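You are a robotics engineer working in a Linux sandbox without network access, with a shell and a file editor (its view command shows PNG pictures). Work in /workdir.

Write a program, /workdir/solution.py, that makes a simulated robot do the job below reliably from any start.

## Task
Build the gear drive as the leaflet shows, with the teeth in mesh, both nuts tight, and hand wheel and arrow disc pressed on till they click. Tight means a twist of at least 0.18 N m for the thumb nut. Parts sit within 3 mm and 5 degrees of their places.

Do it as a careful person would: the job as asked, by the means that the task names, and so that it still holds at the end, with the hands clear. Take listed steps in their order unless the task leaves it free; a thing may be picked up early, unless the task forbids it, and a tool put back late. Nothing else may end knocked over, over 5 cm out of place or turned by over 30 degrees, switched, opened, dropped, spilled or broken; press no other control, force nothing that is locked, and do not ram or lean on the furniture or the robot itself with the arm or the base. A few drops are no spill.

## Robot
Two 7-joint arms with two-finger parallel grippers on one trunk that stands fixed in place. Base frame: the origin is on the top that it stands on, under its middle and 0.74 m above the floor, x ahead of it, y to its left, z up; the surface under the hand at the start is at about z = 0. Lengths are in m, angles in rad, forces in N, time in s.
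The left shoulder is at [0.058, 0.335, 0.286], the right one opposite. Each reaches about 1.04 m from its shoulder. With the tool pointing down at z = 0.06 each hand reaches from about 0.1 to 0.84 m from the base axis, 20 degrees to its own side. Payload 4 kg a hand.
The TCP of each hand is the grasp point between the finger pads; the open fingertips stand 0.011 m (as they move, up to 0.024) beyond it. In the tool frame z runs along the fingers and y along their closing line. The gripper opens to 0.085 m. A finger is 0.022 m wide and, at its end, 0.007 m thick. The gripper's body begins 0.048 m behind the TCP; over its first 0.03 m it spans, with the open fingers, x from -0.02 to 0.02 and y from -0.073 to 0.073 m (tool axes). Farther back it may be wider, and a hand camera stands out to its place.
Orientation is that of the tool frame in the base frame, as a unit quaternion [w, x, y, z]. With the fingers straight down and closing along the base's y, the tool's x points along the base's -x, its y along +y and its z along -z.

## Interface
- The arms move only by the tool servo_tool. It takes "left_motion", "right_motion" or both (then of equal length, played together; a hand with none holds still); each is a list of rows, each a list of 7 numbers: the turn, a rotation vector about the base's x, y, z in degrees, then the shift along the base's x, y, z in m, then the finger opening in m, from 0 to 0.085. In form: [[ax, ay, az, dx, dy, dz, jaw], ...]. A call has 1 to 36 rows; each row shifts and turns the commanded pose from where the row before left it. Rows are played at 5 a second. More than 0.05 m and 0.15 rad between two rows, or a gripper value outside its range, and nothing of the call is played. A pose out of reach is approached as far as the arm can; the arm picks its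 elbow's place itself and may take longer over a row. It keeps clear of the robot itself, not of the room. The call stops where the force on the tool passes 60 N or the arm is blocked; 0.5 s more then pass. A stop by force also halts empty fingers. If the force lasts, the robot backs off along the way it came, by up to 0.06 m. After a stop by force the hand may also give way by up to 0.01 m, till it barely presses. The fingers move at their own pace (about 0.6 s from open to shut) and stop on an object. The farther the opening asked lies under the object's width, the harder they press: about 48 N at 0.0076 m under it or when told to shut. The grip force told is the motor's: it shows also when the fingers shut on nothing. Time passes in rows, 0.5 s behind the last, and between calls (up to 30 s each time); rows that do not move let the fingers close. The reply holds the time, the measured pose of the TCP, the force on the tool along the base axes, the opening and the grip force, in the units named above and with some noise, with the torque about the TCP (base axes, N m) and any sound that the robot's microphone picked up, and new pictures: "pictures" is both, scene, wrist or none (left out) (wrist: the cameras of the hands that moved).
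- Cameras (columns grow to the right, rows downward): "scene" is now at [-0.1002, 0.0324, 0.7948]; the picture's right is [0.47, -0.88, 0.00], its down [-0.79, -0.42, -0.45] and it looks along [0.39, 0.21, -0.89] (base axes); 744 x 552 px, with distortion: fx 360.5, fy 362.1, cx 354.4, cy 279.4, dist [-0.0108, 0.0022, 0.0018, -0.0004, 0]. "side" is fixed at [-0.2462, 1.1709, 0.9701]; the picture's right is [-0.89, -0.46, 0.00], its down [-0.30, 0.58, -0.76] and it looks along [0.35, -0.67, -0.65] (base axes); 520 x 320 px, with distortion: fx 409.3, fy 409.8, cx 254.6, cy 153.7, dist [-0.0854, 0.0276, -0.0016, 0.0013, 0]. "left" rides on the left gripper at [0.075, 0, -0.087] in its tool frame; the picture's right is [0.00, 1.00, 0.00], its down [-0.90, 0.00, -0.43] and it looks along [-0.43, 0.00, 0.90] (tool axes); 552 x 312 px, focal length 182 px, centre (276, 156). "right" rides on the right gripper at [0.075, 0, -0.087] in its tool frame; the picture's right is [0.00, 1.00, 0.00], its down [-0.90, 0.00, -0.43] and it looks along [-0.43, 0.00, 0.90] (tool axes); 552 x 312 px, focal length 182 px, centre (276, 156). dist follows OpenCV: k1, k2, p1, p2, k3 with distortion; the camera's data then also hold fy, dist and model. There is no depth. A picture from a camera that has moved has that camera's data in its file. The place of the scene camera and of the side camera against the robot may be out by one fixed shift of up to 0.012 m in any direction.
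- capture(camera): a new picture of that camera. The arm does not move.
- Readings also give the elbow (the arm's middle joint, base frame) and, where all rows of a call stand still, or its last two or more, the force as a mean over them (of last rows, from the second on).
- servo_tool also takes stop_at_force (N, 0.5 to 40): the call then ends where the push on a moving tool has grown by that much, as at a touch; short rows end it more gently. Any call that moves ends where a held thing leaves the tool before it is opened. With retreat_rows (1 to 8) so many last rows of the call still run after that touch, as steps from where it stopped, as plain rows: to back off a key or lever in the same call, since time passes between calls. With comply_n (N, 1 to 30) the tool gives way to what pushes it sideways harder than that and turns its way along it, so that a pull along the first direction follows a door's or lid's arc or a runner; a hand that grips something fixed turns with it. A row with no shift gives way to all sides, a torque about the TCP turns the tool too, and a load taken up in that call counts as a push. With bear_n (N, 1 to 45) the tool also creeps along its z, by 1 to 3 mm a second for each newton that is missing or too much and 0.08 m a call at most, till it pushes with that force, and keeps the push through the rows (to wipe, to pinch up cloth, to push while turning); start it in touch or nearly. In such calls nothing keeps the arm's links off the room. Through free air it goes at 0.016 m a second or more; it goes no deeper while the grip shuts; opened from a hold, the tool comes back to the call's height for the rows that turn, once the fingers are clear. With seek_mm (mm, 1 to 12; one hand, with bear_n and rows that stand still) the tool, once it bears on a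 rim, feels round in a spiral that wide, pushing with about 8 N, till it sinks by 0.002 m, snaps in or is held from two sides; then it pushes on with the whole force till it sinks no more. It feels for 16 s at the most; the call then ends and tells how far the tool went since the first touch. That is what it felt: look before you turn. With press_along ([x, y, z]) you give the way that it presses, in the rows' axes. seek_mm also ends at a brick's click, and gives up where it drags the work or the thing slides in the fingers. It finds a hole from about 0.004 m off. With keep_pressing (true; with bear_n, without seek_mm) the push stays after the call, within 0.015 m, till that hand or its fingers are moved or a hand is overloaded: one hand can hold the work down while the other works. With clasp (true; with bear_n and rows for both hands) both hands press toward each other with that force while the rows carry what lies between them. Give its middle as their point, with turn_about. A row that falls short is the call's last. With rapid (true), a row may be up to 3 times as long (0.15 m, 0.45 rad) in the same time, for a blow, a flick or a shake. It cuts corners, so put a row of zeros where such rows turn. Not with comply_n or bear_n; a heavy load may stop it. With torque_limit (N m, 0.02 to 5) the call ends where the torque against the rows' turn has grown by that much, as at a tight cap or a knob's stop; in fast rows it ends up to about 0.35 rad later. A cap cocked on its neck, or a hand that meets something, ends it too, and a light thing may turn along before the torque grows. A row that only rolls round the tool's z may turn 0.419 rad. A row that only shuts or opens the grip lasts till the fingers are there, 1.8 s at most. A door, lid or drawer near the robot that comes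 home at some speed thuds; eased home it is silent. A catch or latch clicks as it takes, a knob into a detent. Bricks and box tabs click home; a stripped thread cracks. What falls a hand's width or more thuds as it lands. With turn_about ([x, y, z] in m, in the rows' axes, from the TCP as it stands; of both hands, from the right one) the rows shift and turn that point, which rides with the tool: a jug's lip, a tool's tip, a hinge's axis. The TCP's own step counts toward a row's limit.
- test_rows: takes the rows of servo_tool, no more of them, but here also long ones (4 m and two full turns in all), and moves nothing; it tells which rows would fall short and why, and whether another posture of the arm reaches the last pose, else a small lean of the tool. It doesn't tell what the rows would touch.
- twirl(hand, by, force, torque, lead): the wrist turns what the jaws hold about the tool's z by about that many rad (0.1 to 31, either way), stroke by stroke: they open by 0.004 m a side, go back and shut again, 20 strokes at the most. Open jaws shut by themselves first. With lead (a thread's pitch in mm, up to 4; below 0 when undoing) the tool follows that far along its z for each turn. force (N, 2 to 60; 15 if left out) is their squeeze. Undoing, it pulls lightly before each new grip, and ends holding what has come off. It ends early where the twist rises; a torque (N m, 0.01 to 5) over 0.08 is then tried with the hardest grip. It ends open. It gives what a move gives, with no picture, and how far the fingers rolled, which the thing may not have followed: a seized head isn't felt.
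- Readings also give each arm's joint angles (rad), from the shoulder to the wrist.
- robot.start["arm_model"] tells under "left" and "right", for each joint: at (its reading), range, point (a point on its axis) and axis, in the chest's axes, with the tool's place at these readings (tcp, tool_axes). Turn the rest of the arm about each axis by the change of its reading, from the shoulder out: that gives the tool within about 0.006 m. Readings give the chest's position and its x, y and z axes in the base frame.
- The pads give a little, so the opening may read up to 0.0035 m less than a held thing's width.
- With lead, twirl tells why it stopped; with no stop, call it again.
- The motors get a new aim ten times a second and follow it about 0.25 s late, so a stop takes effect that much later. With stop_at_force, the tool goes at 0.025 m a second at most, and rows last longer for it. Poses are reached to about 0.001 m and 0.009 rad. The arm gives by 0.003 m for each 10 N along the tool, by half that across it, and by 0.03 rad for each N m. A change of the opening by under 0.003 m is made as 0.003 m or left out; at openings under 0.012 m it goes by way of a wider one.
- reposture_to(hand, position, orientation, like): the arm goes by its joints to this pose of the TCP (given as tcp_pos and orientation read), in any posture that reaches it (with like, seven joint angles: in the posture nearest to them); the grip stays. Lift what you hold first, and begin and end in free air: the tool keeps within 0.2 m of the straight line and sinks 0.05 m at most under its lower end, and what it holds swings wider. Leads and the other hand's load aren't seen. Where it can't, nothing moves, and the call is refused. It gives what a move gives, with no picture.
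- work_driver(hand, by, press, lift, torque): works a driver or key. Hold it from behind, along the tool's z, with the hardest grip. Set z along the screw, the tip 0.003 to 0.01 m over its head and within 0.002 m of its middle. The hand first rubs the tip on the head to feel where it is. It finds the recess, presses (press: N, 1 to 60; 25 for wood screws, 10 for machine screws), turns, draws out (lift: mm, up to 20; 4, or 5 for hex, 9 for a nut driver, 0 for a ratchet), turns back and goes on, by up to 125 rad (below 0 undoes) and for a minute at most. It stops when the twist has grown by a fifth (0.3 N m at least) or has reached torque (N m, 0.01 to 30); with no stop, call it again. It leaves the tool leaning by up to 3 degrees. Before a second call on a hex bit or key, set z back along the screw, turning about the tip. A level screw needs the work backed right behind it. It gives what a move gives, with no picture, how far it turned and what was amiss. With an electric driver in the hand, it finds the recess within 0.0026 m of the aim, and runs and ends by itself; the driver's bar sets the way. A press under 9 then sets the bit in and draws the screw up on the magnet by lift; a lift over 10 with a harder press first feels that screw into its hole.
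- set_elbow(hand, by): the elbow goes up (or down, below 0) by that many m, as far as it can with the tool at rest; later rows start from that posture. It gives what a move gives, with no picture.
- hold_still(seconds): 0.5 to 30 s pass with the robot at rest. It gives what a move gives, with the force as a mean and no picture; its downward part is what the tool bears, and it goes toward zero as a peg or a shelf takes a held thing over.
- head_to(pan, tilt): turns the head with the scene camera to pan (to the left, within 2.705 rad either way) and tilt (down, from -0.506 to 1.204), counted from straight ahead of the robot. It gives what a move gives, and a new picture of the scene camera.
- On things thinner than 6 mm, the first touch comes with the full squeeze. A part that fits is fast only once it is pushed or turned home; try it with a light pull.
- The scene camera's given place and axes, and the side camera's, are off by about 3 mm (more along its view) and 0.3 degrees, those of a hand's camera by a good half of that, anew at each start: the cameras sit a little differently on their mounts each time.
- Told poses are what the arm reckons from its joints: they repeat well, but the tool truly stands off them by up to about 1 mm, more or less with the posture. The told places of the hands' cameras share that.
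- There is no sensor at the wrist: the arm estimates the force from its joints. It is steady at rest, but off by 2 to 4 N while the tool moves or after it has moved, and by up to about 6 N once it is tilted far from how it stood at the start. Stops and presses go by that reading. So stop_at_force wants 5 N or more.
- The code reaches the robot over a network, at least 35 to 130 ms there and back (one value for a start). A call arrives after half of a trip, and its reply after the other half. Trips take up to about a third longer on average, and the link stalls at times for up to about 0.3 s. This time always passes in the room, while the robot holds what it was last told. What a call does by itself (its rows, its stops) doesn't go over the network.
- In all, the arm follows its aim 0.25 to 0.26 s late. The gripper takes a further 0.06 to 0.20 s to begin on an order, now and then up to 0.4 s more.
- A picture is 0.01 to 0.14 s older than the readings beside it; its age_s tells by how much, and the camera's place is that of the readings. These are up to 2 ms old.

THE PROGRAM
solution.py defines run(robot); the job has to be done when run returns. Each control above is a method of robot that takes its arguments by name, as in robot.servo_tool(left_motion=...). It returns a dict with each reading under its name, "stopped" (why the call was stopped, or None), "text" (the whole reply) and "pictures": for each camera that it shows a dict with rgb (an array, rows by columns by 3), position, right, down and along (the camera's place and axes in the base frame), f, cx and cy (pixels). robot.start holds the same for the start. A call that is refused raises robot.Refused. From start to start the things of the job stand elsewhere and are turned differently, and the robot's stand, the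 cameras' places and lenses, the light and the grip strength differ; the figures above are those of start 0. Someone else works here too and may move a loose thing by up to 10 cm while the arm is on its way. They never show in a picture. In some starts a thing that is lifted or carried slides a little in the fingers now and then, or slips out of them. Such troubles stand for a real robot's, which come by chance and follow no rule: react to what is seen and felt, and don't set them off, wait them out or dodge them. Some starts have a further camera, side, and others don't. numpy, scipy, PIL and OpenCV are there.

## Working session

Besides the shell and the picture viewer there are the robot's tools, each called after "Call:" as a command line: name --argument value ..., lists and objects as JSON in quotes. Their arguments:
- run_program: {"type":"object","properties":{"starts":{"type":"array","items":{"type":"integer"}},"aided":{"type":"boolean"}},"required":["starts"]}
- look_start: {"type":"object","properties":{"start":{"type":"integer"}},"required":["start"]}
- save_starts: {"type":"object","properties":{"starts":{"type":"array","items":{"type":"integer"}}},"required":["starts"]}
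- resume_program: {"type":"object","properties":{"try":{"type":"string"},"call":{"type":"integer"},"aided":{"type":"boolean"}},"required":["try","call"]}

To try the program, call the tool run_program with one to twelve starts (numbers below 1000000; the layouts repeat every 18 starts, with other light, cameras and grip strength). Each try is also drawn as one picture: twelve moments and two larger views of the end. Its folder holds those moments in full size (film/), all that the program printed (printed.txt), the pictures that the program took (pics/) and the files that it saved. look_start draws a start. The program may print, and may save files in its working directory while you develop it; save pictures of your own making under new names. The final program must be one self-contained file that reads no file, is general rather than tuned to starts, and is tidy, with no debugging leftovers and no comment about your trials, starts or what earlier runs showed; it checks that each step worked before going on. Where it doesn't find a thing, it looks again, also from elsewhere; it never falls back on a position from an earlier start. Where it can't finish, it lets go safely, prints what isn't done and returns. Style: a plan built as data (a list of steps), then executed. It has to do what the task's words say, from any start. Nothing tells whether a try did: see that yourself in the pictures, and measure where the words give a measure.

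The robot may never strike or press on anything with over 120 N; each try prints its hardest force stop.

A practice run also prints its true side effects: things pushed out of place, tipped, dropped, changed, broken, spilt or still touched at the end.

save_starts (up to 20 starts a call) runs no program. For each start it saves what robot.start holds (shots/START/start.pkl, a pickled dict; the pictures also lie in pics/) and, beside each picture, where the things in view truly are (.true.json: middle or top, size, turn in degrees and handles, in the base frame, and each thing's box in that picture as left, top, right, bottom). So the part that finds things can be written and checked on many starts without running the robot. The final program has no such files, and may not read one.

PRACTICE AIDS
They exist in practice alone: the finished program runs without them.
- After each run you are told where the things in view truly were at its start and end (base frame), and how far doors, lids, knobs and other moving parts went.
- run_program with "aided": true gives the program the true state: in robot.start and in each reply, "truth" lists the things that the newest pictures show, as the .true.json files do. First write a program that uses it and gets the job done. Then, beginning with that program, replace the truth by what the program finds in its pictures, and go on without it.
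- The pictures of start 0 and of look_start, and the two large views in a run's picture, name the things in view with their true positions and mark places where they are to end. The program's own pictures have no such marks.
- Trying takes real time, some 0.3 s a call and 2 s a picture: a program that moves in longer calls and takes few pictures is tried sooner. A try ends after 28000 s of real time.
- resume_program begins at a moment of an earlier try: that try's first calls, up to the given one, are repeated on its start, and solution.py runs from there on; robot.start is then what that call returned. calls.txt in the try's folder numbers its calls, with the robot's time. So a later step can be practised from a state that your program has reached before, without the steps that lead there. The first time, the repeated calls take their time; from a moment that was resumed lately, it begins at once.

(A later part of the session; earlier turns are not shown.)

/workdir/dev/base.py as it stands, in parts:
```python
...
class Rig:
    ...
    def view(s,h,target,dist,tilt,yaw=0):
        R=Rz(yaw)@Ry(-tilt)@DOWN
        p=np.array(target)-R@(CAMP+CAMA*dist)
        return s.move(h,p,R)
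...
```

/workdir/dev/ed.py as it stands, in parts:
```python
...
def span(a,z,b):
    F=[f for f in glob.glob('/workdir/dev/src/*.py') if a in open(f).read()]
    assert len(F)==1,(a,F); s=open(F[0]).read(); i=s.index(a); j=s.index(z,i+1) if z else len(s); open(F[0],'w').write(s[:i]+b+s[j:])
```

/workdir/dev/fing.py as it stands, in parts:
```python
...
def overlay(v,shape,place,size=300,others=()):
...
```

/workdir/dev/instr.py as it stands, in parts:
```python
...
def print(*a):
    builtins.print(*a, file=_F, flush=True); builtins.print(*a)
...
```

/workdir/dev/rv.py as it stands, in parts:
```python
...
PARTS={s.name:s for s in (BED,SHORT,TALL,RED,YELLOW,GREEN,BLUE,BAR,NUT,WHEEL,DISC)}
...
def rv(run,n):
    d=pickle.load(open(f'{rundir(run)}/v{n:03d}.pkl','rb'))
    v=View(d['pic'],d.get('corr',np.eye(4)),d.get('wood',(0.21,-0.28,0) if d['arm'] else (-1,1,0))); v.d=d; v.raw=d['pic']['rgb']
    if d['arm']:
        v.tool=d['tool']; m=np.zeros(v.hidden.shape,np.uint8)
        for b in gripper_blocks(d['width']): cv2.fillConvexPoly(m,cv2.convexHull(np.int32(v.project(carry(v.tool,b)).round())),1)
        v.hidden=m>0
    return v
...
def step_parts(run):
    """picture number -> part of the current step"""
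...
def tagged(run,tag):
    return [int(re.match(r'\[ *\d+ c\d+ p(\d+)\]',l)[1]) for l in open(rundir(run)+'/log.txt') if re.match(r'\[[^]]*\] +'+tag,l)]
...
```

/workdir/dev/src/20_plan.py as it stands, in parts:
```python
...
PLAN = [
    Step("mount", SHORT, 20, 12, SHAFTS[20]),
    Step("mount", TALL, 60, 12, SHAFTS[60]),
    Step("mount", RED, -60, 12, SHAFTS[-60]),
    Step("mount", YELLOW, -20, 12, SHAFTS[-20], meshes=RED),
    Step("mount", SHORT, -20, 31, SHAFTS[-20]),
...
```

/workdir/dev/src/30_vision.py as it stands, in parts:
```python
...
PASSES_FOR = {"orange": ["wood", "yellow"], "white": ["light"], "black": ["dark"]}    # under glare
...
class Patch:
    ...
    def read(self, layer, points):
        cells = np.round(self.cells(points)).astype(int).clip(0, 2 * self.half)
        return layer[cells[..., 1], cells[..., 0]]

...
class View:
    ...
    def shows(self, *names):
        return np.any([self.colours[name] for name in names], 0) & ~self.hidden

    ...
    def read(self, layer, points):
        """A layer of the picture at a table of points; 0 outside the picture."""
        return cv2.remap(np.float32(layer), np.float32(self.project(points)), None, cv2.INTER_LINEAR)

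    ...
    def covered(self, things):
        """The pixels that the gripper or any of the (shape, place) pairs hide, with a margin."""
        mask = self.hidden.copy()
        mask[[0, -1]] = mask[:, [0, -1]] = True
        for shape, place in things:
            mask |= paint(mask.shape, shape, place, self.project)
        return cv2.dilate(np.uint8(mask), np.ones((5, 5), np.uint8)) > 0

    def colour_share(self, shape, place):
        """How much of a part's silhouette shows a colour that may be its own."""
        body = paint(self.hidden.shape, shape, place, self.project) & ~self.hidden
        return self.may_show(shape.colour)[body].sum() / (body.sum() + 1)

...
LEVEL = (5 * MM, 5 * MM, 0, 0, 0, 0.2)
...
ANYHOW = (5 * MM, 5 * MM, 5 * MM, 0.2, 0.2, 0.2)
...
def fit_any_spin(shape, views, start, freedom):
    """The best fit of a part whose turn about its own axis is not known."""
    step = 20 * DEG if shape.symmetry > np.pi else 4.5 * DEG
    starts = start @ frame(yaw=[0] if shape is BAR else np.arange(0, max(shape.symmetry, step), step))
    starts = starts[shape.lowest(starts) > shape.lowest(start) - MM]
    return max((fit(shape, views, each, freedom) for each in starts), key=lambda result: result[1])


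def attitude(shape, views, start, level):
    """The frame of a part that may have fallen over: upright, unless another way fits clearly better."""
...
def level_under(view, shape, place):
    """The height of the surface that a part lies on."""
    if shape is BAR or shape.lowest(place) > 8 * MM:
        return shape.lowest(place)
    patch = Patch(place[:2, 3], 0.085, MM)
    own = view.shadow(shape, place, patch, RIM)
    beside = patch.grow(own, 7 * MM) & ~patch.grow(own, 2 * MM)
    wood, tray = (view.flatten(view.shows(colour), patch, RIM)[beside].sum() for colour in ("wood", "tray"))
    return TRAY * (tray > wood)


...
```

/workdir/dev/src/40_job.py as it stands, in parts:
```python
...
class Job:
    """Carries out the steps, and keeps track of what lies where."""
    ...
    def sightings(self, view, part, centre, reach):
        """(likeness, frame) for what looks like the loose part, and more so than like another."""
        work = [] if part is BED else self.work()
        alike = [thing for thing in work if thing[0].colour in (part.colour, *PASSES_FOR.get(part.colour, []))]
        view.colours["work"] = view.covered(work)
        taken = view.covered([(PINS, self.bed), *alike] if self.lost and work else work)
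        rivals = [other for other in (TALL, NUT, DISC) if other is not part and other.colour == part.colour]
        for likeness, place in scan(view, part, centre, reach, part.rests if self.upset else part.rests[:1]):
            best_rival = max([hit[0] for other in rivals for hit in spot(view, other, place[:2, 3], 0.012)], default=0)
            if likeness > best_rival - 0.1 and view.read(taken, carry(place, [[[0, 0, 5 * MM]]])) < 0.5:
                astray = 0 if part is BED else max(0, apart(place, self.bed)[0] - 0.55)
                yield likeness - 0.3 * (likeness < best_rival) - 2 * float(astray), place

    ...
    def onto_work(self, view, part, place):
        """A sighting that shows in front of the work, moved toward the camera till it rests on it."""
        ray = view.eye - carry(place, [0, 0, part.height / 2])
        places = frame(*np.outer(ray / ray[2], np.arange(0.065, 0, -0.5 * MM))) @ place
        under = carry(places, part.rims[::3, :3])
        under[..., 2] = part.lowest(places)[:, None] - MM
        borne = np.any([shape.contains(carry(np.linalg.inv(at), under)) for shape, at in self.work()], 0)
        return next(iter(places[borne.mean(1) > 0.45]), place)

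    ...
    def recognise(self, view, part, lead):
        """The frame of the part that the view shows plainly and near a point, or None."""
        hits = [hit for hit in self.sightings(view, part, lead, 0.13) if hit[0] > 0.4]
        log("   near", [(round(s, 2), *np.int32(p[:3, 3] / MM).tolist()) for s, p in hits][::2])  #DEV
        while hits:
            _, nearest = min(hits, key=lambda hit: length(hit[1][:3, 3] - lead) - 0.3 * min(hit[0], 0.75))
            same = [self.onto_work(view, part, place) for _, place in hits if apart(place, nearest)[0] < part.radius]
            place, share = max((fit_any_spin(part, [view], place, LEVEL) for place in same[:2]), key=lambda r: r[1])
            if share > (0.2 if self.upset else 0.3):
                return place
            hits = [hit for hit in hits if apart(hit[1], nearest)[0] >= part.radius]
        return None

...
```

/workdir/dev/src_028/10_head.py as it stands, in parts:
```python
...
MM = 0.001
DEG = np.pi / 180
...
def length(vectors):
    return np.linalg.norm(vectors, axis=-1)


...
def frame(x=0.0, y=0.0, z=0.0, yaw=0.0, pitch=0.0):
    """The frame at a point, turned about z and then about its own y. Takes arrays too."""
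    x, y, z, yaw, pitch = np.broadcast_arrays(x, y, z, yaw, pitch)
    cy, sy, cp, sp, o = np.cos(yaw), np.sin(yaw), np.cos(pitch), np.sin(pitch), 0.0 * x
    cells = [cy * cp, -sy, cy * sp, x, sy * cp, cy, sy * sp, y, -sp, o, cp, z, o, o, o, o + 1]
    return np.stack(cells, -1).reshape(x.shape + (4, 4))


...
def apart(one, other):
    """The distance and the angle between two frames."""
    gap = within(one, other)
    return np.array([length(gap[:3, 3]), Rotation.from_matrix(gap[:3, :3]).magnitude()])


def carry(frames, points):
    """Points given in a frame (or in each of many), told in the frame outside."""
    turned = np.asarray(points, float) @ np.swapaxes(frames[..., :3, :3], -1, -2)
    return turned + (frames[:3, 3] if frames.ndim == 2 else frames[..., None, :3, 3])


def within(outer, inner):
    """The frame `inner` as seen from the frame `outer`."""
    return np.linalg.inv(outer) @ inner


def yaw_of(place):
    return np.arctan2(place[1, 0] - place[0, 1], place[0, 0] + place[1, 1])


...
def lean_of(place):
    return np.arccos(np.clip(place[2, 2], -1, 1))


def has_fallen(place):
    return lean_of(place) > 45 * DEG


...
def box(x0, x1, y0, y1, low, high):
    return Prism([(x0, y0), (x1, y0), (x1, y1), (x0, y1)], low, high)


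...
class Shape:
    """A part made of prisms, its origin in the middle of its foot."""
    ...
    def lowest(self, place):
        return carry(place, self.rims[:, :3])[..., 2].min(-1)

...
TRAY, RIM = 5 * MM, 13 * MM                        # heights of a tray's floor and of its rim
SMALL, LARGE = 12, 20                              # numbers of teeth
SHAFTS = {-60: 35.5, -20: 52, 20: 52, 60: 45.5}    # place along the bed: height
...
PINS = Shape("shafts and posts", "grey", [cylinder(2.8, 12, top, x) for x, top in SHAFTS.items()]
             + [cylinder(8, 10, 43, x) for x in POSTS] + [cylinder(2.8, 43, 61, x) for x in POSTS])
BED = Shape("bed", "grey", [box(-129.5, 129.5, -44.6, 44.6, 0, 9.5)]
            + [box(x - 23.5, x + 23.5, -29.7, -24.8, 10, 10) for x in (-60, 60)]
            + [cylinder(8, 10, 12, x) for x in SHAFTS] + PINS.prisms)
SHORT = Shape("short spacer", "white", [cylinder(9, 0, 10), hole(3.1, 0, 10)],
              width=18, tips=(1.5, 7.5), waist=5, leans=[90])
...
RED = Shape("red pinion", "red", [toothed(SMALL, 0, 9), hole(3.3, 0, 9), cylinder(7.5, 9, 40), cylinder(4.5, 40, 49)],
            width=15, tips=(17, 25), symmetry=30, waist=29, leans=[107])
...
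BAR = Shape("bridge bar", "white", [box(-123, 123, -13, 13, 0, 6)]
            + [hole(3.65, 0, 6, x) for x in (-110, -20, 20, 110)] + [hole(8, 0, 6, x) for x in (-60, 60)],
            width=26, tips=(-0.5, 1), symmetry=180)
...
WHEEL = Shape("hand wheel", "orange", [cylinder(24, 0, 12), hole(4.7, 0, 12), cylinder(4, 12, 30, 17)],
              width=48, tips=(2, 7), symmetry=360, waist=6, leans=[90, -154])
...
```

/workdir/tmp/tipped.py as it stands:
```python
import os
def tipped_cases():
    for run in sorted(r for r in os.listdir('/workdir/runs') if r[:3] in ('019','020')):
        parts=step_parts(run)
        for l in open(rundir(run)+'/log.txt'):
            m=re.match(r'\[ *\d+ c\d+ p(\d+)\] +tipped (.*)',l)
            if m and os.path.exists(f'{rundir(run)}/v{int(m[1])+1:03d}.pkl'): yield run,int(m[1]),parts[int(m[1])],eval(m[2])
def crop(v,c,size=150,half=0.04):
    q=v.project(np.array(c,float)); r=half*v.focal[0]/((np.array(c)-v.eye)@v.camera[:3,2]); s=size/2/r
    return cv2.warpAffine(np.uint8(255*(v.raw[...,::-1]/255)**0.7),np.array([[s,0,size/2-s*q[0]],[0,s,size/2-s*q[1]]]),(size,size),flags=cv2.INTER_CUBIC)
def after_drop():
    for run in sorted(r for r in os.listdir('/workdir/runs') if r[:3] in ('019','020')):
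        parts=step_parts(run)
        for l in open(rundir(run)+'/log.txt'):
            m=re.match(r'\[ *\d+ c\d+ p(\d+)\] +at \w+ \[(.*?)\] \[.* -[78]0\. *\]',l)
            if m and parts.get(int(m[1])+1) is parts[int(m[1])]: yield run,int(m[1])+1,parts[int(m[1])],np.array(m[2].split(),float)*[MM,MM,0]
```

View /workdir/tmp/a.png

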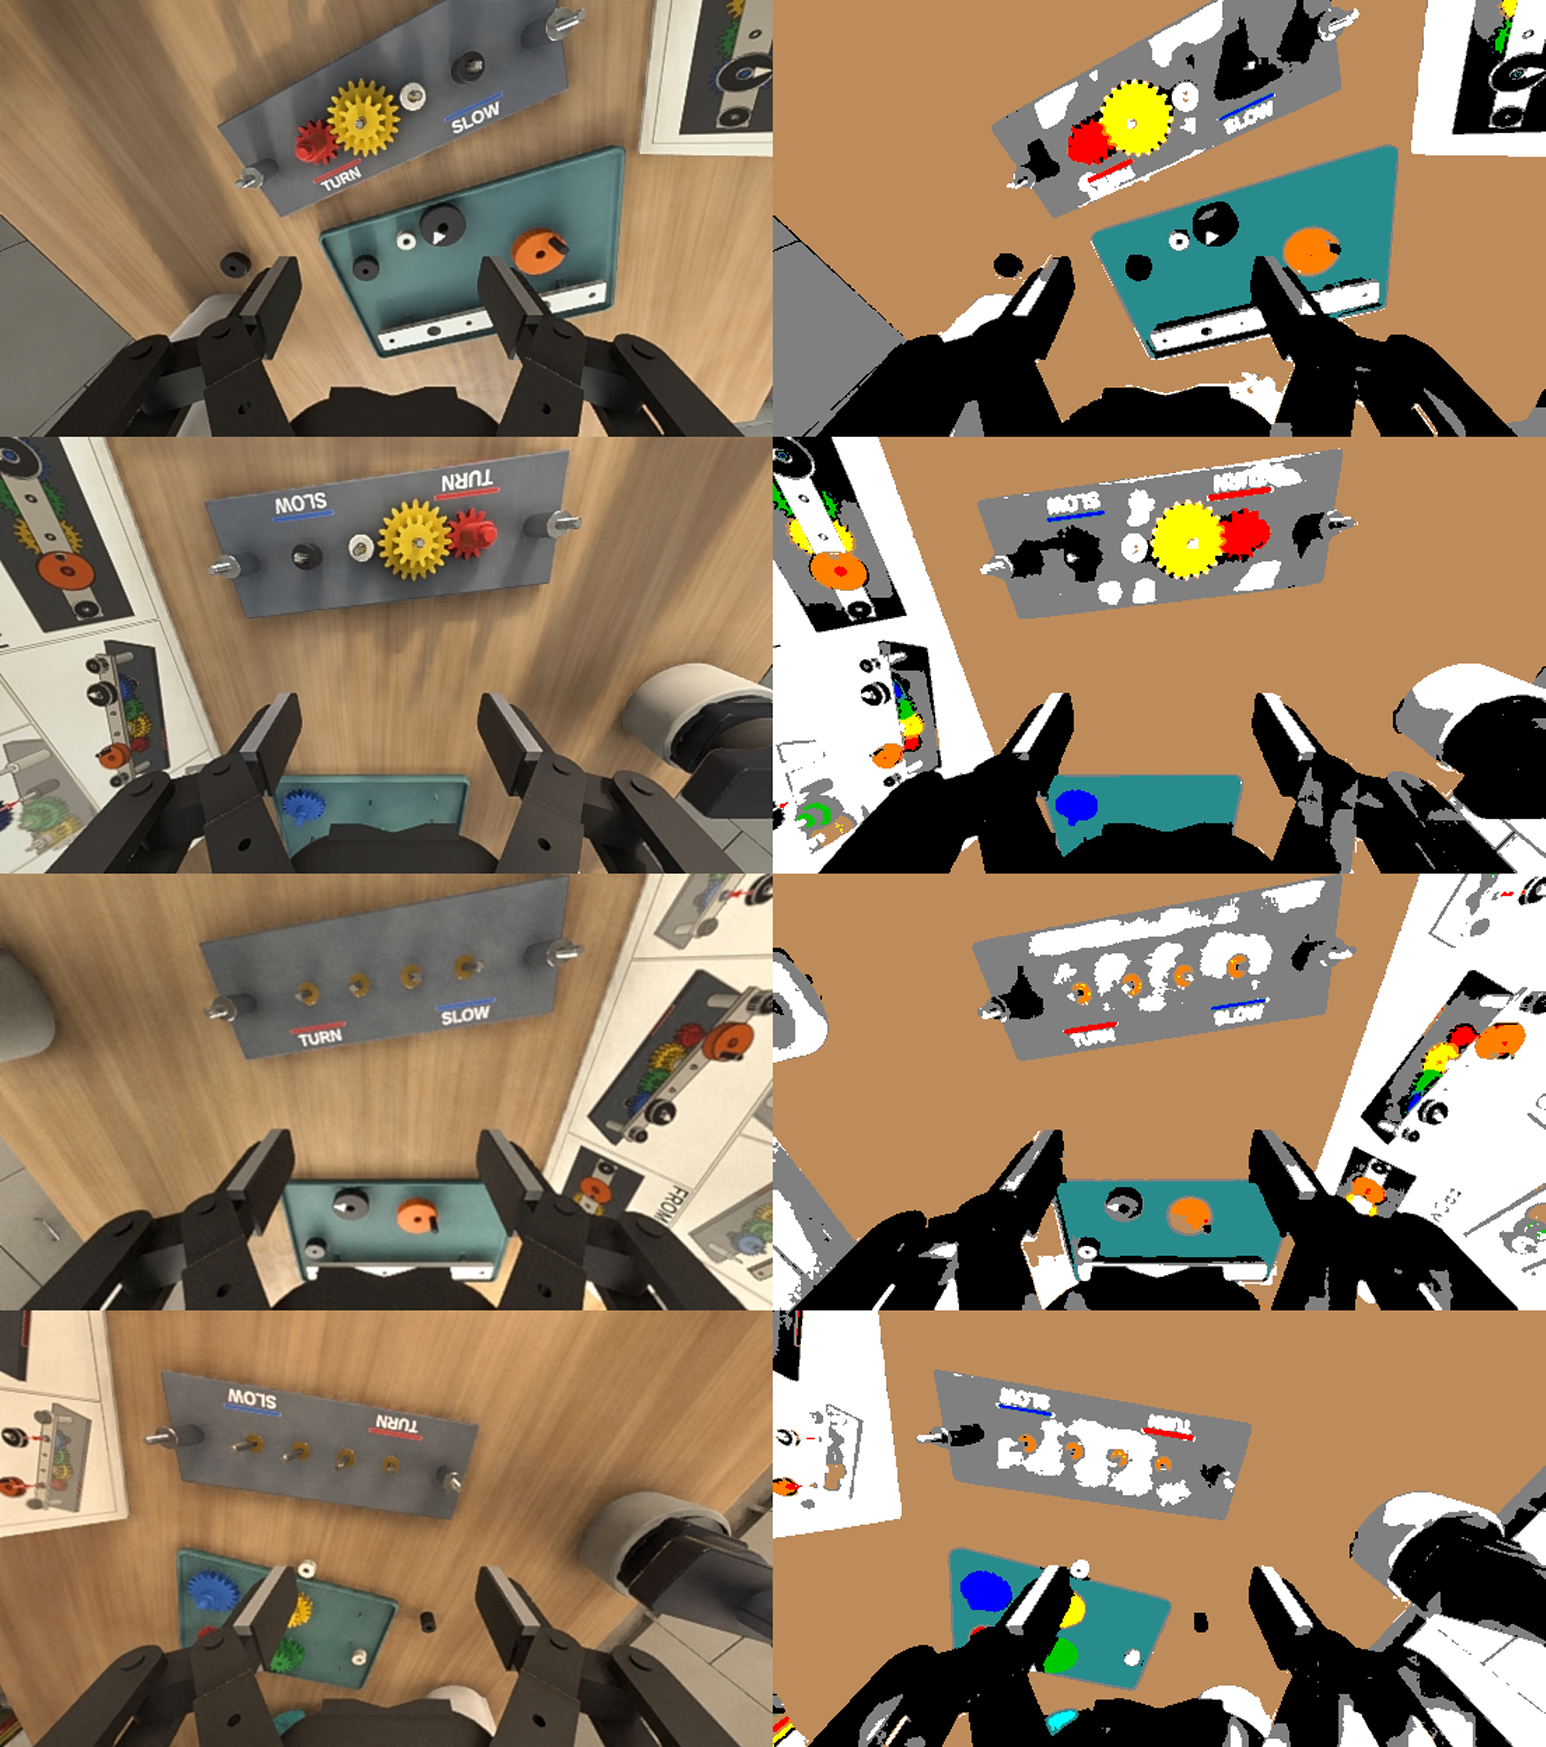

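```bash
cd /workdir && for s in 306 307; do echo "=== $s"; awk '/#### DROP/{b=""} {b=b"\n"$0} END{print b}' runs/029_start$s/log.txt | grep -v -E "test_rows|bed check|no route" | cut -c1-150 | head -$([ $s = 306 ] && echo 75 || echo 22); done; grep -h "####" runs/029_start3*/log.txt | awk '/DROP/{printf "\n%s", substr($0, index($0,"DROP")+5)} /lies/{printf " | %s", substr($0, index($0,"lies")+5)}' | sed -e 's/  */ /g' -e 's/\[0\.[0-9]*, 0\.[0-9]*\]//g' -e 's/\[-0.0, 0\.[0-9]*\]//g'
```

```text
=== 306

[  219 c119 p32] #### DROP red pinion [-95.7  -9.8  93.4]
[  221 c122 p33] #### lies [-46.8 -55.1  17. ] tilt 124 [-0.017, 0.05]
mount the red pinion at -60 mm: practice drop
[  221 c122 p33] == mount the red pinion at -60 mm
[  235 c127 p33]    at right [239.1 344.7 137.5] [162.   0.] cost 0.27 room 0.035
[  235 c128 p34]    near [(0.75, 345, 392, 21), (0.51, 331, 385, 21)]
[  260 c133 p34]    at left [325.4 329.1 159.1] [252.   0.] cost 0.14 room 0.035
[  260 c134 p35]    near [(0.82, 343, 383, 21), (0.58, 334, 389, 2), (0.47, 330, 397, 21)]
[  269 c136 p35]    at left [352.2 404.6 120. ] [252.  20.] cost 0.80 room 0.035
[  269 c137 p36]    attitude 1 likeness 0.59 share 0.23 low 10.5
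[  269 c137 p36]    attitude 108 likeness 0.81 share 0.31 low 4.1
[  269 c137 p36]    another way
[  284 c143 p36]    at right [323.3 367.2 136.9] [216. -25.] cost 1.41 room 0.035
[  284 c144 p37]    near [(0.83, 343, 384, 21), (0.52, 330, 396, 21), (0.48, 327, 395, 21)]
[  297 c146 p37]    at right [354.1 364.2 120. ] [108.  20.] cost 1.08 room 0.035
[  297 c147 p38]    attitude 1 likeness 0.59 share 0.33 low 9.2
[  297 c147 p38]    attitude 107 likeness 0.82 share 0.32 low 8.4
[  297 c147 p38]    resting level 0.01043497246459147 flat 0.32 free 0.34 lean 2.2 [ 0.2  0.2 -0.4]
[  297 c147 p38]    another way
[  313 c153 p38]    at left [314.1 326.1 147.1] [252.   0.] cost 0.14 room 0.035
[  313 c154 p39]    near [(0.83, 343, 384, 21), (0.59, 335, 389, 2), (0.58, 336, 389, 2), (0.54, 330, 396, 21)]
[  322 c156 p39]    at left [351.5 404.5 120. ] [252.  20.] cost 0.80 room 0.035
[  322 c157 p40]    attitude 1 likeness 0.58 share 0.24 low 7.8
[  322 c157 p40]    attitude 106 likeness 0.82 share 0.29 low 4.5
[  322 c157 p40]    another way
[  338 c163 p40]    at right [325.2 369.  136.9] [216. -25.] cost 1.41 room 0.035
[  338 c164 p41]    near [(0.81, 344, 383, 21), (0.53, 329, 396, 21), (0.48, 327, 395, 21)]
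[  350 c166 p41]    at right [354.  363.8 120. ] [108.  20.] cost 1.08 room 0.035
[  350 c167 p42]    attitude 2 likeness 0.56 share 0.32 low 9.3
[  350 c167 p42]    attitude 108 likeness 0.81 share 0.31 low 5.0
[  350 c167 p42]    resting level 0.01043497246459147 flat 0.31 free 0.38 lean 20.2 [0.1 1.7 1. ]
[  350 c167 p42]    another way
[  366 c173 p42]    at left [314.2 326.2 147.4] [252.   0.] cost 0.14 room 0.035
[  366 c174 p43]    near [(0.84, 343, 383, 21), (0.61, 335, 389, 2), (0.59, 336, 389, 2), (0.55, 329, 396, 21)]
[  376 c176 p43]    at left [351.2 404.2 120. ] [252.  20.] cost 0.80 room 0.035
[  376 c177 p44]    attitude 1 likeness 0.60 share 0.25 low 8.1
[  376 c177 p44]    attitude 107 likeness 0.83 share 0.29 low 5.1
[  376 c177 p44]    another way
mount the red pinion at -60 mm: no arm can bring the red pinion to its place
[  378 c178 p44] == mount the red pinion at -60 mm
[  394 c183 p44]    at right [239.1 344.7 137.5] [162.   0.] cost 0.27 room 0.035
[  394 c184 p45]    near [(0.76, 345, 392, 21), (0.51, 327, 398, 21)]
[  404 c186 p45]    at right [323.9 386.  135.3] [198. -25.] cost 1.23 room 0.035
[  404 c187 p46]    near [(0.82, 343, 384, 21), (0.59, 334, 389, 2), (0.52, 330, 396, 21), (0.4, 332, 379, 21)]
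[  416 c189 p46]    at right [354.3 365.  120. ] [108.  20.] cost 1.04 room 0.035
[  416 c190 p47]    attitude 1 likeness 0.60 share 0.34 low 9.3
[  416 c190 p47]    attitude 108 likeness 0.82 share 0.30 low 6.9
[  416 c190 p47]    resting level 0.01043497246459147 flat 0.33 free 0.35 lean 3.0 [ 0.3  0.4 -0.8]
[  416 c190 p47]    another way
[  431 c196 p47]    at left [314.3 326.7 147.1] [252.   0.] cost 0.14 room 0.035
[  431 c197 p48]    near [(0.83, 343, 383, 21), (0.58, 335, 390, 2), (0.57, 335, 390, 2), (0.55, 329, 396, 21)]
[  441 c199 p48]    at left [351.2 403.5 120. ] [252.  20.] cost 0.80 room 0.035
[  441 c200 p49]    attitude 1 likeness 0.58 share 0.21 low 9.0
[  441 c200 p49]    attitude 107 likeness 0.82 share 0.26 low 5.2
[  441 c200 p49]    resting level 0.0101407186998057 flat 0.21 free 0.23 lean 3.2 [ 0.8 -0.9 -1.6]
[  449 c203 p49]    at left [335.1 389.8  86.4] [177.8   0. ] cost 0.19 room 0.035
[  449 c204 p50]    again [-0.3  0.8] share 0.19
mount the red pinion at -60 mm: the red pinion is not where it was
[  449 c204 p50] == mount the red pinion at -60 mm
[  464 c210 p50]    at right [239.1 344.7 137.5] [162.   0.] cost 0.27 room 0.035
[  464 c211 p51]    near [(0.76, 345, 392, 21), (0.51, 331, 385, 21)]
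[  486 c216 p51]    at left [326.3 329.4 159.1] [252.   0.] cost 0.14 room 0.035
[  486 c217 p52]    near [(0.82, 343, 383, 21), (0.59, 334, 389, 2), (0.41, 332, 379, 21)]
[  496 c219 p52]    at left [351.7 405.4 120. ] [252.  20.] cost 0.80 room 0.035
[  496 c220 p53]    attitude 1 likeness 0.60 share 0.24 low 9.6
[  496 c220 p53]    attitude 108 likeness 0.82 share 0.28 low 8.7
[  504 c223 p53]    at left [315.8 393.5  69.9] [336.4  -5. ] cost 10.96 room 0.035
[  504 c224 p54]    again [-0.3  1.3] share 0.17
mount the red pinion at -60 mm: the red pinion is not where it was
[  504 c224 p54] == mount the red pinion at -60 mm
[  506 c225 p54]    hits 0.6 [(0.92, 432, 590), (0.82, 415, 579), (0.82, 405, 586), (0.78, 424, 577), (0.59, 413, 573)]
[  506 c225 p54]    hits 0.6 [(0.96, 415, 579), (0.92, 432, 590), (0.86, 417, 578), (0.82, 415, 579), (0.82, 405, 586)]
[  540 c227 p54]    unwinding left [-2.012, 0.401, -1.11, 1.632, 0.363, 1.335, -0.372]
[  543 c231 p57]    leaflet [516. 344.] 2.5783100780887076
=== 307

[  433 c219 p57] #### DROP bridge bar [  8.6  44.6 111.8]
[  436 c222 p58] #### lies [17.7 60.2  3. ] tilt 180 [0.0, 0.006]
mount the bridge bar at +0 mm: practice drop
[  436 c222 p58] == mount the bridge bar at +0 mm
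[  450 c226 p58]    at left [320.9 -29.4 137.5] [-1.  0.] cost 0.42 room 0.035
[  450 c227 p59]    near [(0.7, 313, -46, 0)]
[  458 c229 p59]    at left [246.  -46.1 137.5] [178.9   0. ] cost 0.60 room 0.035
[  458 c230 p60]    near [(0.73, 313, -47, 0)]
[  458 c230 p60]    resting level 0.0 flat 0.80 free 0.81 lean 2.1 [-0.2 -0.   0.1]
[  458 c230 p60]    another way
[  472 c234 p60]    at right [245.6 -45.1 137.3] [179.   0.] cost 0.31 room 0.035
[  472 c235 p61]    near [(0.64, 316, -47, 0)]
[  472 c235 p61]    resting level 0.0 flat 0.87 free 0.87 lean 1.1 [-0.1  0.1  0. ]
[  472 c235 p61]    another way
[  486 c239 p61]    at left [246.2 -46.  137.5] [179.   0.] cost 0.32 room 0.035
[  486 c240 p62]    near [(0.73, 313, -47, 0)]
[  486 c240 p62]    resting level 0.0 flat 0.82 free 0.83 lean 1.7 [-0.1 -0.  -0. ]
[  496 c243 p62]    at left [312.9 -47.3  58.3] [89.1  0. ] cost 18.24 room 0.035
[  496 c244 p63]    again [ 0.1 -0. ] share 0.87
[  496 c244 p63]    resting level 0.0 flat 0.85 free 0.85 lean 0.8 [-0.1  0.   0. ]
[  496 c244 p63]    vs truth [-0.1 -0.3 -0. ] spin 0.0 lean 0/180 foot 0.0

short spacer [20. -0.4 71.4] | [19.6 -0.5 17. ] tilt 0  | [-136.2 399.2 5. ] tilt 0 
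yellow double gear [ 21.1 36.8 113.3] | [22. 35.6 21. ] tilt 0 
short spacer [-23.7 -25.8 107.3] | [19.7 -0.3 17. ] tilt 0  | [ -32.6 -114.1 10. ] tilt 0 
short spacer [ 29. -43.6 109.1] | [ 15.2 -36. 20. ] tilt 90  | [-156.1 369.9 5. ] tilt 0 
yellow double gear [ 34.1 -36.6 113.9]
short spacer [ 6.1 -31.5 108.5] | [ 5.6 -31.9 16. ] tilt 180  | [18.9 -0.2 17. ] tilt 0 
bridge bar [-41.2 -7.3 110.5] | [-31.9 -37.4 33. ] tilt 166 
thumb nut [ 65.4 -8.4 102.8] | [-111.5 0.6 56. ] tilt 0  | [123.1 -64.2 8. ] tilt 0 
short spacer [ 66.5 45.3 108.4] | [ 12.5 127.3 5. ] tilt 0  | [-59.6 255.9 10. ] tilt 0 
short spacer [ 12.2 24. 108.9] | [-200.6 344.2 5. ] tilt 0  | [12.8 24.3 16. ] tilt 0 
tall spacer [ 36.1 12. 107. ] | [35.5 12. 21. ] tilt 0 
red pinion [-57.9 46. 93.3] | [-60.2 111.9 12. ] tilt 108 [-0.014, 0.037]
hand wheel [ 1.1 -7.2 111.6] | [ -6.5 -104. 8. ] tilt 153 [-0.019, 0.034]
arrow disc [60. -0.3 75. ] | [59.9 0.3 59. ] tilt 0 
short spacer [ 43.1 29.2 109.1] | [-172.2 297.4 10. ] tilt 0  | [42.5 29.3 16. ] tilt 0 
tall spacer [59.8 0. 67.2] | [59.2 -0.4 22. ] tilt 0 
thumb nut [-67.9 -30.6 105.1] | [-64.1 -32.2 19. ] tilt 0  | [ -3.3 -179.4 13. ] tilt 0 
hand wheel [-26.5 37.8 104.6] | [-24.2 71. 15. ] tilt 0 
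arrow disc [ 43.8 27. 110.9] | [115.2 253.5 21. ] tilt 90 [-0.008, 0.05]
short spacer [-38. 19.5 109.2] | [ 192.7 -351.5 5. ] tilt 0  | [-18.4 33.2 16. ] tilt 0 
tall spacer [ 97.6 -32.8 106.3] | [ 98.6 -33.7 21. ] tilt 0 
yellow double gear [-48. -15.4 112.7] | [ 27.7 -111.8 10. ] tilt 180 
blue gear [ 38.4 31. 113.2] | [29.2 69.3 20. ] tilt 13 
arrow disc [104.3 -14.7 110.9] | [ 84.2 -79.8 6. ] tilt 0 
short spacer [ 29.8 -23.3 106.6] | [ 27.2 -24.4 16. ] tilt 0  | [ 52.6 -268.4 5. ] tilt 0 
red pinion [-95.7 -9.8 93.4] | [-46.8 -55.1 17. ] tilt 124 [-0.017, 0.05]
tall spacer [60. 0.3 59.5] | [60.9 -0.2 22. ] tilt 0 
red pinion [-46.7 36.5 92.9] | [-47. 37.6 36. ] tilt 0 
green double gear [19.8 0.3 78.2] | [19.7 0.3 32. ] tilt 0 
bridge bar [ 8.6 44.6 111.8] | [17.7 60.2 3. ] tilt 180 
tall spacer [ 16.5 36.3 104.7] | [27. 28.1 21. ] tilt 0 
red pinion [-3.2 44.4 93.4] | [-3.5 44.3 36. ] tilt 0 
short spacer [ 24.8 45.5 106. ]
blue gear [ 11.9 -31.4 112.5] | [ 8.2 -77.4 15. ] tilt 0 
short spacer [19.9 -0.3 85.9] | [17.8 -0.9 53. ] tilt 25  | [ -13.5 -167. 10. ] tilt 0 
tall spacer [ 57.3 8.7 104.7] | [53.6 74.6 10. ] tilt 0 
blue gear [ 49.7 -33.4 113. ] | [ 43.1 -73.3 20. ] tilt 12 [-0.002, 0.041]
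thumb nut [-119.9 -35. 104.8] | [-118.8 -34.8 19. ] tilt 0  | [ 91.1 236.4 10. ] tilt 26 [-0.003, 0.023]
hand wheel [ 6.7 -4.2 104.8] | [ 8.3 -37.2 39. ] tilt 54 
tall spacer [ 50.7 -30.7 103.6] | [ 51.2 -28.8 21. ] tilt 0 
red pinion [-73.3 -18.7 94.1] | [-77.9 -27.7 36. ] tilt 0 
yellow double gear [ 40.2 -35.6 113.2] | [ 40.7 -68.6 15. ] tilt 13 [-0.002, 0.033]
short spacer [-71.9 -2.6 109.2]
arrow disc [ 65.3 -30.2 111.6]
short spacer [19.6 -0.2 71.2] | [ 38.5 -169. 5. ] tilt 0  | [19.9 0.2 17. ] tilt 0 
red pinion [-59.8 -0.2 52.3] | [-59.4 0.4 37. ] tilt 0 
yellow double gear [ 31.9 28.8 113.2] | [29.1 39. 21. ] tilt 0 
blue gear [ 26.9 47.3 113.5] | [27.9 60.7 22. ] tilt 16 [-0.001, 0.044]
bridge bar [-0.3 0.2 77.5] | [ 0.3 -0.3 46. ] tilt 0 
```

```bash
cd /workdir && python - <<'EOF'
import sys; sys.path.insert(0,'dev'); from ed import *
sub('''    def colour_share(self, shape, place):''','''    def mark_work(self, things):
        """Notes where the bed and what is built on it show. There, white is what is far lighter than the bed."""
        work = self.colours["work"] = self.covered(things)
        bed = self.light[work & self.shows("grey")]
        for name in ("white", "light") if bed.size else ():
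            self.colours[name] &= ~work | (self.light > np.quantile(bed, 0.4) + 0.35)

    def colour_share(self, shape, place):''')
sub('''        view.colours["work"] = view.covered(work)
        taken = view.covered([(PINS, self.bed), *alike] if self.lost and work else work)
''','''        view.mark_work(work)
        taken = view.covered([(PINS, self.bed), *alike] if self.lost and work else work)
''')
sub('''        alike = [thing for thing in work if thing[0].colour in (part.colour, *PASSES_FOR.get(part.colour, []))]
''','''        alike = [(shape, place) for shape, place in [(WORDS, self.bed), *work]
                 if shape.colour in (part.colour, *PASSES_FOR.get(part.colour, []))]
''')
sub('''SHORT = Shape(''','''WORDS = Shape("TURN and SLOW", "white", [box(x - 25, x + 25, -44, -29, 9, 10) for x in (-60, 60)])
SHORT = Shape(''')
sub('borne.mean(1) > 0.45','borne.mean(1) > 0.3')
EOF
cat > tmp/w.py <<'EOF'
exec(open('dev/rv.py').read())
import sys
def mkjob(v):
    job=Job.__new__(Job); job.bed=v.d['bed']; job.built={}; job.upset=job.lost=True; loose=[]
    for t in v.d['truth']:
        P=[p for p in PARTS.values() if p is not BED and p.name in t['name']]
        if not P: continue
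        c=carry(np.linalg.inv(job.bed),t['centre'])
        S=[s for s in PLAN if s.action=='mount' and s.part is P[0] and length(c[:2]-[s.x*MM,0])<3*MM and t['tilt']<5]
        if S: job.built[S[0]]=frame(S[0].x*MM,0,t['foot_top_z'][0],t['yaw']*DEG-yaw_of(job.bed))
        else: loose.append((P[0],t,c))
    return job,loose
if __name__=='__main__':
  for run in sys.argv[1:]:
    sp=step_parts(run); cnt={}
    for n in tagged(run,'near')+tagged(run,'bed check'):
        v=rv(run,n); part=sp[n]
        if v.d.get('bed') is None or length(v.eye[:2]-v.d['bed'][:2,3])>0.1 or v.d['load']: continue
        cnt[part]=cnt.get(part,0)+1
        if cnt[part]>4: continue
        job,loose=mkjob(v); out=[]; seen=[]
        mine=[(t,c) for p,t,c in loose if p is part]
        for s,pl in job.sightings(v,part,job.bed[:3,3],0.13):
            c=carry(within(job.bed,pl),[0,0,part.height/2])
            if s<0.4 or abs(c[1])>0.075 or any(length(c-q)<part.radius for q in seen): continue
            seen.append(c)
            p2,sh=fit_any_spin(part,[v],job.onto_work(v,part,pl),LEVEL)
            ok=any(length((c-q)[:2])<0.02 for t,q in mine)
            out.append(f"{'T' if ok else 'FALSE'} {s:.2f}/{sh:.2f} {np.int32(c[:2]/MM)} z{part.lowest(p2)/MM:.0f}")
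        print(run[-3:],n,part.name,[np.int32(c/MM).tolist() for t,c in mine if abs(c[1])<0.07],out,flush=True)
EOF
(timeout 550 python tmp/w.py 029_start30{0,1,2,3,4} > tmp/w1.txt 2>&1 &  timeout 550 python tmp/w.py 029_start30{5,6,7,8,9} 029_start31{0,1} > tmp/w2.txt 2>&1; wait); cat tmp/w1.txt tmp/w2.txt | grep -v "\[\] \[\]" | cut -c1-170; grep -c "\[\] \[\]" tmp/w?.txt
```

```text
300 33 yellow double gear [[21, 35, 21]] ['T 0.97/0.49 [20 36] z10']
300 34 yellow double gear [[21, 35, 21]] ['T 0.96/0.63 [20 36] z10']
301 18 short spacer [[15, -35, 19]] ['T 0.92/0.52 [ 16 -38] z10']
301 19 short spacer [[15, -35, 19]] ['T 0.95/0.57 [ 16 -35] z10']
301 60 yellow double gear [] ['FALSE 0.97/0.50 [ 33 -35] z10']
301 61 yellow double gear [] ['FALSE 0.97/0.68 [ 34 -37] z10']
301 92 bridge bar [[-31, -37, 33]] ['T 0.73/0.28 [-15 -25] z13']
301 93 bridge bar [[-31, -37, 33]] ['T 0.64/0.34 [-29 -34] z13']
301 112 thumb nut [[123, -64, 8]] ['T 0.81/0.42 [123 -63] z3']
301 106 thumb nut [] ['FALSE 0.51/0.17 [-95  -9] z10', 'FALSE 0.49/0.20 [-75 -12] z10', 'FALSE 0.44/0.26 [ 52 -19] z31']
303 18 short spacer [[12, 24, 16]] ['T 0.82/0.83 [13 24] z10']
303 28 tall spacer [[35, 12, 21]] ['T 0.45/0.12 [19 15] z10']
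303 29 tall spacer [[35, 12, 21]] ['T 0.83/0.46 [33 13] z10', 'FALSE 0.47/0.04 [104   9] z10']
303 84 thumb nut [] ['FALSE 0.42/0.32 [ 47 -18] z31']
304 18 short spacer [[42, 29, 16]] ['T 0.88/0.82 [45 30] z10']
304 19 short spacer [[42, 29, 16]] ['T 0.86/0.83 [43 28] z10']
304 72 thumb nut [[-64, -32, 19]] ['T 0.86/0.59 [-66 -34] z10']
304 73 thumb nut [[-64, -32, 19]] ['T 0.58/0.34 [-65 -37] z10']
304 95 hand wheel [] ['T 0.96/0.63 [-24  69] z2']
304 96 hand wheel [] ['T 0.94/0.38 [-22  67] z2', 'FALSE 0.47/0.20 [-4 67] z2']
304 86 thumb nut [] ['FALSE 0.72/0.19 [-103   10] z10', 'FALSE 0.52/0.14 [56 22] z10', 'FALSE 0.51/0.11 [36 22] z10']
305 18 short spacer [[-18, 33, 16]] ['T 0.81/0.77 [-19  34] z10']
305 19 short spacer [[-18, 33, 16]] ['T 0.81/0.87 [-19  32] z10']
305 29 tall spacer [[98, -33, 21]] ['T 0.69/0.82 [102 -34] z10', 'FALSE 0.58/0.21 [ 19 -13] z10']
305 32 tall spacer [[98, -33, 21]] ['T 0.68/0.39 [102 -33] z10', 'FALSE 0.54/0.21 [ 19 -13] z10']
305 35 tall spacer [[98, -33, 21]] ['T 0.94/0.80 [102 -34] z10', 'FALSE 0.73/0.07 [-106   -4] z10', 'FALSE 0.42/0.36 [20 -7] z22']
305 36 tall spacer [[98, -33, 21]] ['T 0.92/0.69 [ 99 -33] z10', 'FALSE 0.55/0.23 [ 23 -10] z10']
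305 78 blue gear [[29, 69, 20]] ['T 0.87/0.51 [30 67] z2']
305 79 blue gear [[29, 69, 20]] ['T 0.94/0.69 [29 66] z2']
306 18 short spacer [[27, -24, 16]] ['T 0.76/0.47 [ 27 -25] z10']
306 19 short spacer [[27, -24, 16]] ['T 0.80/0.92 [ 27 -23] z10']
306 34 red pinion [[-46, -55, 17]] ['T 0.75/0.34 [-47 -53] z10', 'T 0.61/0.33 [-60 -49] z10', 'FALSE 0.51/0.25 [-73 -54] z10', 'FALSE 0.49/0.22 [-67 -37] z10']
306 35 red pinion [[-46, -55, 17]] ['T 0.80/0.31 [-45 -54] z10', 'T 0.57/0.27 [-57 -45] z10', 'FALSE 0.49/0.22 [-61 -31] z10']
306 37 red pinion [[-46, -55, 17]] ['T 0.82/0.40 [-45 -54] z10', 'T 0.59/0.35 [-58 -46] z10', 'FALSE 0.49/0.27 [-62 -33] z3']
306 39 red pinion [[-46, -55, 17]] ['T 0.81/0.30 [-46 -52] z10', 'T 0.57/0.25 [-58 -45] z10', 'FALSE 0.52/0.22 [-62 -31] z10']
307 28 red pinion [[-46, 37, 36]] ['T 0.85/0.75 [-50  40] z10', 'T 0.51/0.28 [-33  41] z10', 'T 0.46/0.34 [-49  20] z10']
307 29 red pinion [[-46, 37, 36]] ['T 0.83/0.78 [-49  35] z10', 'T 0.61/0.32 [-55  47] z10', 'T 0.60/0.32 [-34  33] z10', 'T 0.51/0.31 [-57  21] z10']
307 59 bridge bar [[17, 60, 3]] ['T 0.88/0.69 [16 60] z0']
307 60 bridge bar [[17, 60, 3]] ['T 0.88/0.80 [16 60] z0']
307 61 bridge bar [[17, 60, 3]] ['T 0.87/0.87 [19 60] z0']
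307 62 bridge bar [[17, 60, 3]] ['T 0.89/0.83 [16 60] z0']
308 26 tall spacer [[27, 28, 21]] ['FALSE 0.74/0.01 [-103   28] z10']
308 37 red pinion [[-2, 44, 36]] ['T 0.94/0.57 [-3 45] z10', 'T 0.71/0.24 [-5 58] z10', 'T 0.58/0.24 [-13  33] z10', 'T 0.55/0.22 [ 8 33] z10']
308 38 red pinion [[-2, 44, 36]] ['T 0.94/0.64 [-4 44] z10', 'T 0.65/0.20 [-16  40] z10', 'T 0.64/0.23 [ 7 36] z10', 'T 0.45/0.28 [-3 64] z10']
308 40 red pinion [[-2, 44, 36]] ['T 0.93/0.64 [-2 44] z10', 'T 0.65/0.20 [-15  49] z10', 'T 0.65/0.23 [ 7 36] z10', 'T 0.47/0.21 [ 5 62] z10']
308 42 red pinion [[-2, 44, 36]] ['T 0.93/0.62 [-4 43] z10', 'T 0.65/0.18 [-15  49] z10', 'T 0.64/0.19 [ 7 36] z10', 'T 0.46/0.22 [ 5 62] z10']
308 113 short spacer [] ['FALSE 0.88/0.37 [24 72] z3']
308 117 short spacer [] ['FALSE 0.88/0.48 [24 71] z3']
308 137 blue gear [] ['T 0.82/0.27 [  2 -63] z2']
308 138 blue gear [] ['T 0.85/0.71 [ 10 -73] z2']
309 24 tall spacer [] ['T 0.82/0.78 [54 74] z2', 'FALSE 0.60/0.08 [102   2] z10']
309 55 blue gear [] ['T 0.92/0.43 [ 42 -72] z2']
309 56 blue gear [] ['T 0.88/0.71 [ 43 -70] z2']
309 76 thumb nut [[-119, -33, 19]] ['T 0.92/0.83 [-122  -35] z10', 'FALSE 0.46/0.12 [90 21] z41']
309 102 hand wheel [[9, -38, 39]] ['T 0.81/0.22 [ 11 -32] z10']
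309 103 hand wheel [[9, -38, 39]] ['T 0.87/0.32 [  8 -27] z10', 'FALSE 0.41/0.25 [ 33 -30] z31']
309 96 thumb nut [] ['FALSE 0.50/0.28 [ 91 -15] z50']
310 24 tall spacer [[50, -28, 21]] ['T 0.94/0.53 [ 51 -27] z10']
310 25 tall spacer [[50, -28, 21]] ['T 0.96/0.73 [ 50 -26] z10']
310 35 red pinion [[-77, -27, 36]] ['T 0.91/0.70 [-79 -28] z10', 'T 0.83/0.35 [-91 -33] z10', 'T 0.59/0.29 [-63 -27] z10']
310 36 red pinion [[-77, -27, 36]] ['T 0.91/0.80 [-78 -27] z10', 'T 0.71/0.39 [-64 -27] z10', 'T 0.61/0.32 [-89 -33] z10', 'T 0.45/0.30 [-82  -8] z10']
310 46 yellow double gear [[40, -68, 15]] ['T 0.92/0.49 [ 40 -68] z2']
310 47 yellow double gear [[40, -68, 15]] ['T 0.95/0.60 [ 39 -67] z2']
311 33 yellow double gear [[28, 38, 21]] ['T 0.97/0.43 [28 38] z10']
311 34 yellow double gear [[28, 38, 21]] ['T 0.97/0.68 [28 39] z10']
311 54 blue gear [[26, 60, 22]] ['FALSE 0.74/0.26 [18 42] z10']
311 55 blue gear [[26, 60, 22]] ['T 0.91/0.62 [26 57] z2']
tmp/w1.txt:17
tmp/w2.txt:18
```

```bash
cd /workdir && python - <<'EOF'
import sys; sys.path.insert(0,'dev'); from ed import *
span('''            _, nearest = min(hits''','''            hits = [hit for hit in hits if apart''','''            likeness, nearest = min(hits, key=lambda hit: length(hit[1][:3, 3] - lead) - 0.3 * min(hit[0], 0.75))
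            same = [self.onto_work(view, part, place) for _, place in hits if apart(place, nearest)[0] < part.radius]
            place, share = max((fit_any_spin(part, [view], place, LEVEL) for place in same[:2]), key=lambda r: r[1])
            shadow = part.lowest(place) > ON_WORK and likeness + 2 * share < 1.2
            if share > (0.2 if self.upset else 0.3) and not shadow:
                return place
''')
sub('shape is BAR or shape.lowest(place) > 8 * MM','shape is BAR or shape.lowest(place) > ON_WORK')
sub('''SMALL, LARGE = 12, 20 ''','''ON_WORK = 8 * MM                                   # a small part that lies higher is on the bed
SMALL, LARGE = 12, 20 ''')
EOF
cat tmp/h.py; cat > tmp/a.py <<'EOF'
exec(open('tmp/w.py').read().split("if __name__")[0])
import time
ims=[]
for run,n,part in [('029_start306',35,RED),('029_start306',37,RED),('029_start306',39,RED),('029_start309',103,WHEEL)]:
    vs=[rv(run,n),rv(run,n+1)]; job,loose=mkjob(vs[0]); t=[t for p,t,c in loose if p is part][0]
    pl=job.recognise(vs[0],part,np.array(t['centre'])); lv=level_under(vs[0],part,pl)
    VERB=True; p=attitude(part,vs,pl,lv); VERB=False
    print('lean',lean_of(p)/DEG,t['tilt'])
    if not has_fallen(p): p=pl
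    t0=time.time(); R=[]
    pivot=frame(*carry(p,[0,0,part.height/2]),np.arctan2(p[1,2],p[0,2]))
    for a in (-30,-15,0,15,30):
      for dz in (0,-5):
        q,s=fit_any_spin(part,vs,frame(z=dz*MM)@pivot@frame(pitch=a*DEG)@within(pivot,p),ANYHOW); R.append((s,q))
        print('  ',a,dz,f'{lean_of(q)/DEG:.0f} {s:.2f}',(carry(q,[0,0,part.height/2])-t['centre'])/MM)
    q=max(R,key=lambda r:r[0])[1]; print(time.time()-t0)
    ims+= [overlay(v,part,x,200) for x in (p,q) for v in vs]
cv2.imwrite('tmp/a.png',np.vstack([np.hstack(ims[i:i+4]) for i in range(0,len(ims),4)]))
EOF
python tmp/a.py
```

```text
exec(open('/workdir/dev/rv.py').read()); exec(open('tmp/tipped.py').read())
from multiprocessing import Pool
L=[]
def log(*a): L.append(a[1])
def one(c):
    run,n,part,t=c; L.clear()
    views=[rv(run,n),rv(run,n+1)]
    lev=t['foot_top_z'][0] if t['tilt']<5 else 0
    p=attitude(part,views,frame(*t['centre'][:2],0),lev)
    return f"{run} {n} {part.name} true {t['tilt']} got {lean_of(p)/DEG:.0f} err {(carry(p,[0,0,part.height/2])-t['centre'])/MM} | "+' | '.join(L).replace('likeness ','').replace('share ',''), abs(lean_of(p)/DEG-t['tilt'])>20
if __name__=='__main__':
    for s,bad in Pool(2).map(one,sorted(tipped_cases(),key=lambda c:c[2].name)): print('!!' if bad else '  ',s)
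    C=[]
    for run in sorted(r for r in os.listdir('/workdir/runs') if r[:3] in ('014','015')):
        parts=step_parts(run)
        for n in tagged(run,'near'):
            if n+1 in tagged(run,'again') and parts[n] is not BAR:
                t=truth_t(rv(run,n+1),parts[n])
                if t and t['tilt']<5: C.append((run,n,parts[n],t))
    R=Pool(2).map(one,C); print(len(R))
    for s,bad in R:
        if bad: print(s)
   attitude 1 likeness 0.59 share 0.23 low 9.8
   attitude 107 likeness 0.81 share 0.32 low 4.2
lean 107.46734634382894 124
   -30 0 89 0.28 [ 1.78 -2.75 -1.76]
   -30 -5 86 0.25 [ 1.46 -3.19 -4.91]
   -15 0 91 0.26 [ 1.91 -2.7  -1.54]
   -15 -5 90 0.29 [ 1.82 -2.91 -2.42]
   0 0 107 0.32 [ 0.81 -2.75 -1.21]
   0 -5 107 0.32 [ 0.8  -3.04 -1.88]
   15 0 122 0.32 [ 1.71 -2.35  1.12]
   15 -5 120 0.29 [ 0.74 -3.49 -6.95]
   30 0 130 0.29 [-0.64 -1.94 -0.36]
   30 -5 134 0.27 [ 0.8  -2.91 -7.88]
1.103698492050171
   attitude 1 likeness 0.59 share 0.34 low 9.2
   attitude 107 likeness 0.82 share 0.31 low 8.2
lean 1.1282599470592112 124
   -30 0 72 0.31 [ 2.5  -0.85  4.8 ]
   -30 -5 73 0.32 [ 2.86 -1.51 -0.44]
   -15 0 91 0.35 [ 4.07 -2.52  4.71]
   -15 -5 94 0.36 [ 3.93 -2.95 -3.06]
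   0 0 113 0.34 [ 4.02 -2.66  2.37]
   0 -5 109 0.37 [ 3.79 -1.99 -2.96]
   15 0 125 0.58 [ 1.19 -0.65 -0.55]
   15 -5 119 0.42 [ 2.48 -1.44 -0.49]
   30 0 131 0.37 [ 1.52 -1.81  3.27]
   30 -5 125 0.65 [ 1.   -0.47 -0.9 ]
1.1597087383270264
   attitude 0 likeness 0.58 share 0.23 low 11.0
   attitude 106 likeness 0.82 share 0.29 low 4.3
lean 0.34022618141782124 124
   -30 0 72 0.21 [ 2.64 -0.88  3.53]
   -30 -5 75 0.21 [ 2.8  -1.7  -0.89]
   -15 0 91 0.25 [ 2.06 -1.72  4.53]
   -15 -5 94 0.31 [ 4.   -2.79 -2.15]
   0 0 106 0.28 [ 1.87 -1.87  1.84]
   0 -5 111 0.30 [ 2.25 -2.3  -0.47]
   15 0 123 0.30 [ 1.91 -2.14  2.51]
   15 -5 120 0.32 [ 1.91 -1.98  0.81]
   30 0 129 0.26 [ 1.27 -1.81  3.74]
   30 -5 130 0.32 [ 0.13 -0.79  1.8 ]
1.0736627578735352
   attitude 1 likeness 0.86 share 0.27 low 19.0
   attitude 90 likeness 0.50 share 0.36 low 9.2
   attitude 154 likeness 0.84 share 0.52 low 17.7
lean 153.786169547324 54
   -30 0 123 0.69 [ -1.37 -15.07 -10.72]
   -30 -5 128 0.42 [ -2.4  -12.33 -13.13]
   -15 0 123 0.67 [ -1.37 -15.   -10.61]
   -15 -5 123 0.69 [ -1.12 -14.81 -10.65]
   0 0 154 0.53 [ -1.62 -10.89 -13.7 ]
   0 -5 148 0.48 [ -2.42 -11.22 -13.23]
   15 0 161 0.51 [ -1.66 -10.67 -14.44]
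   15 -5 154 0.54 [ -1.61 -10.99 -13.79]
   30 0 168 0.41 [ -1.34 -10.37 -14.36]
   30 -5 163 0.49 [ -1.67 -10.6  -14.59]
1.262601375579834
```

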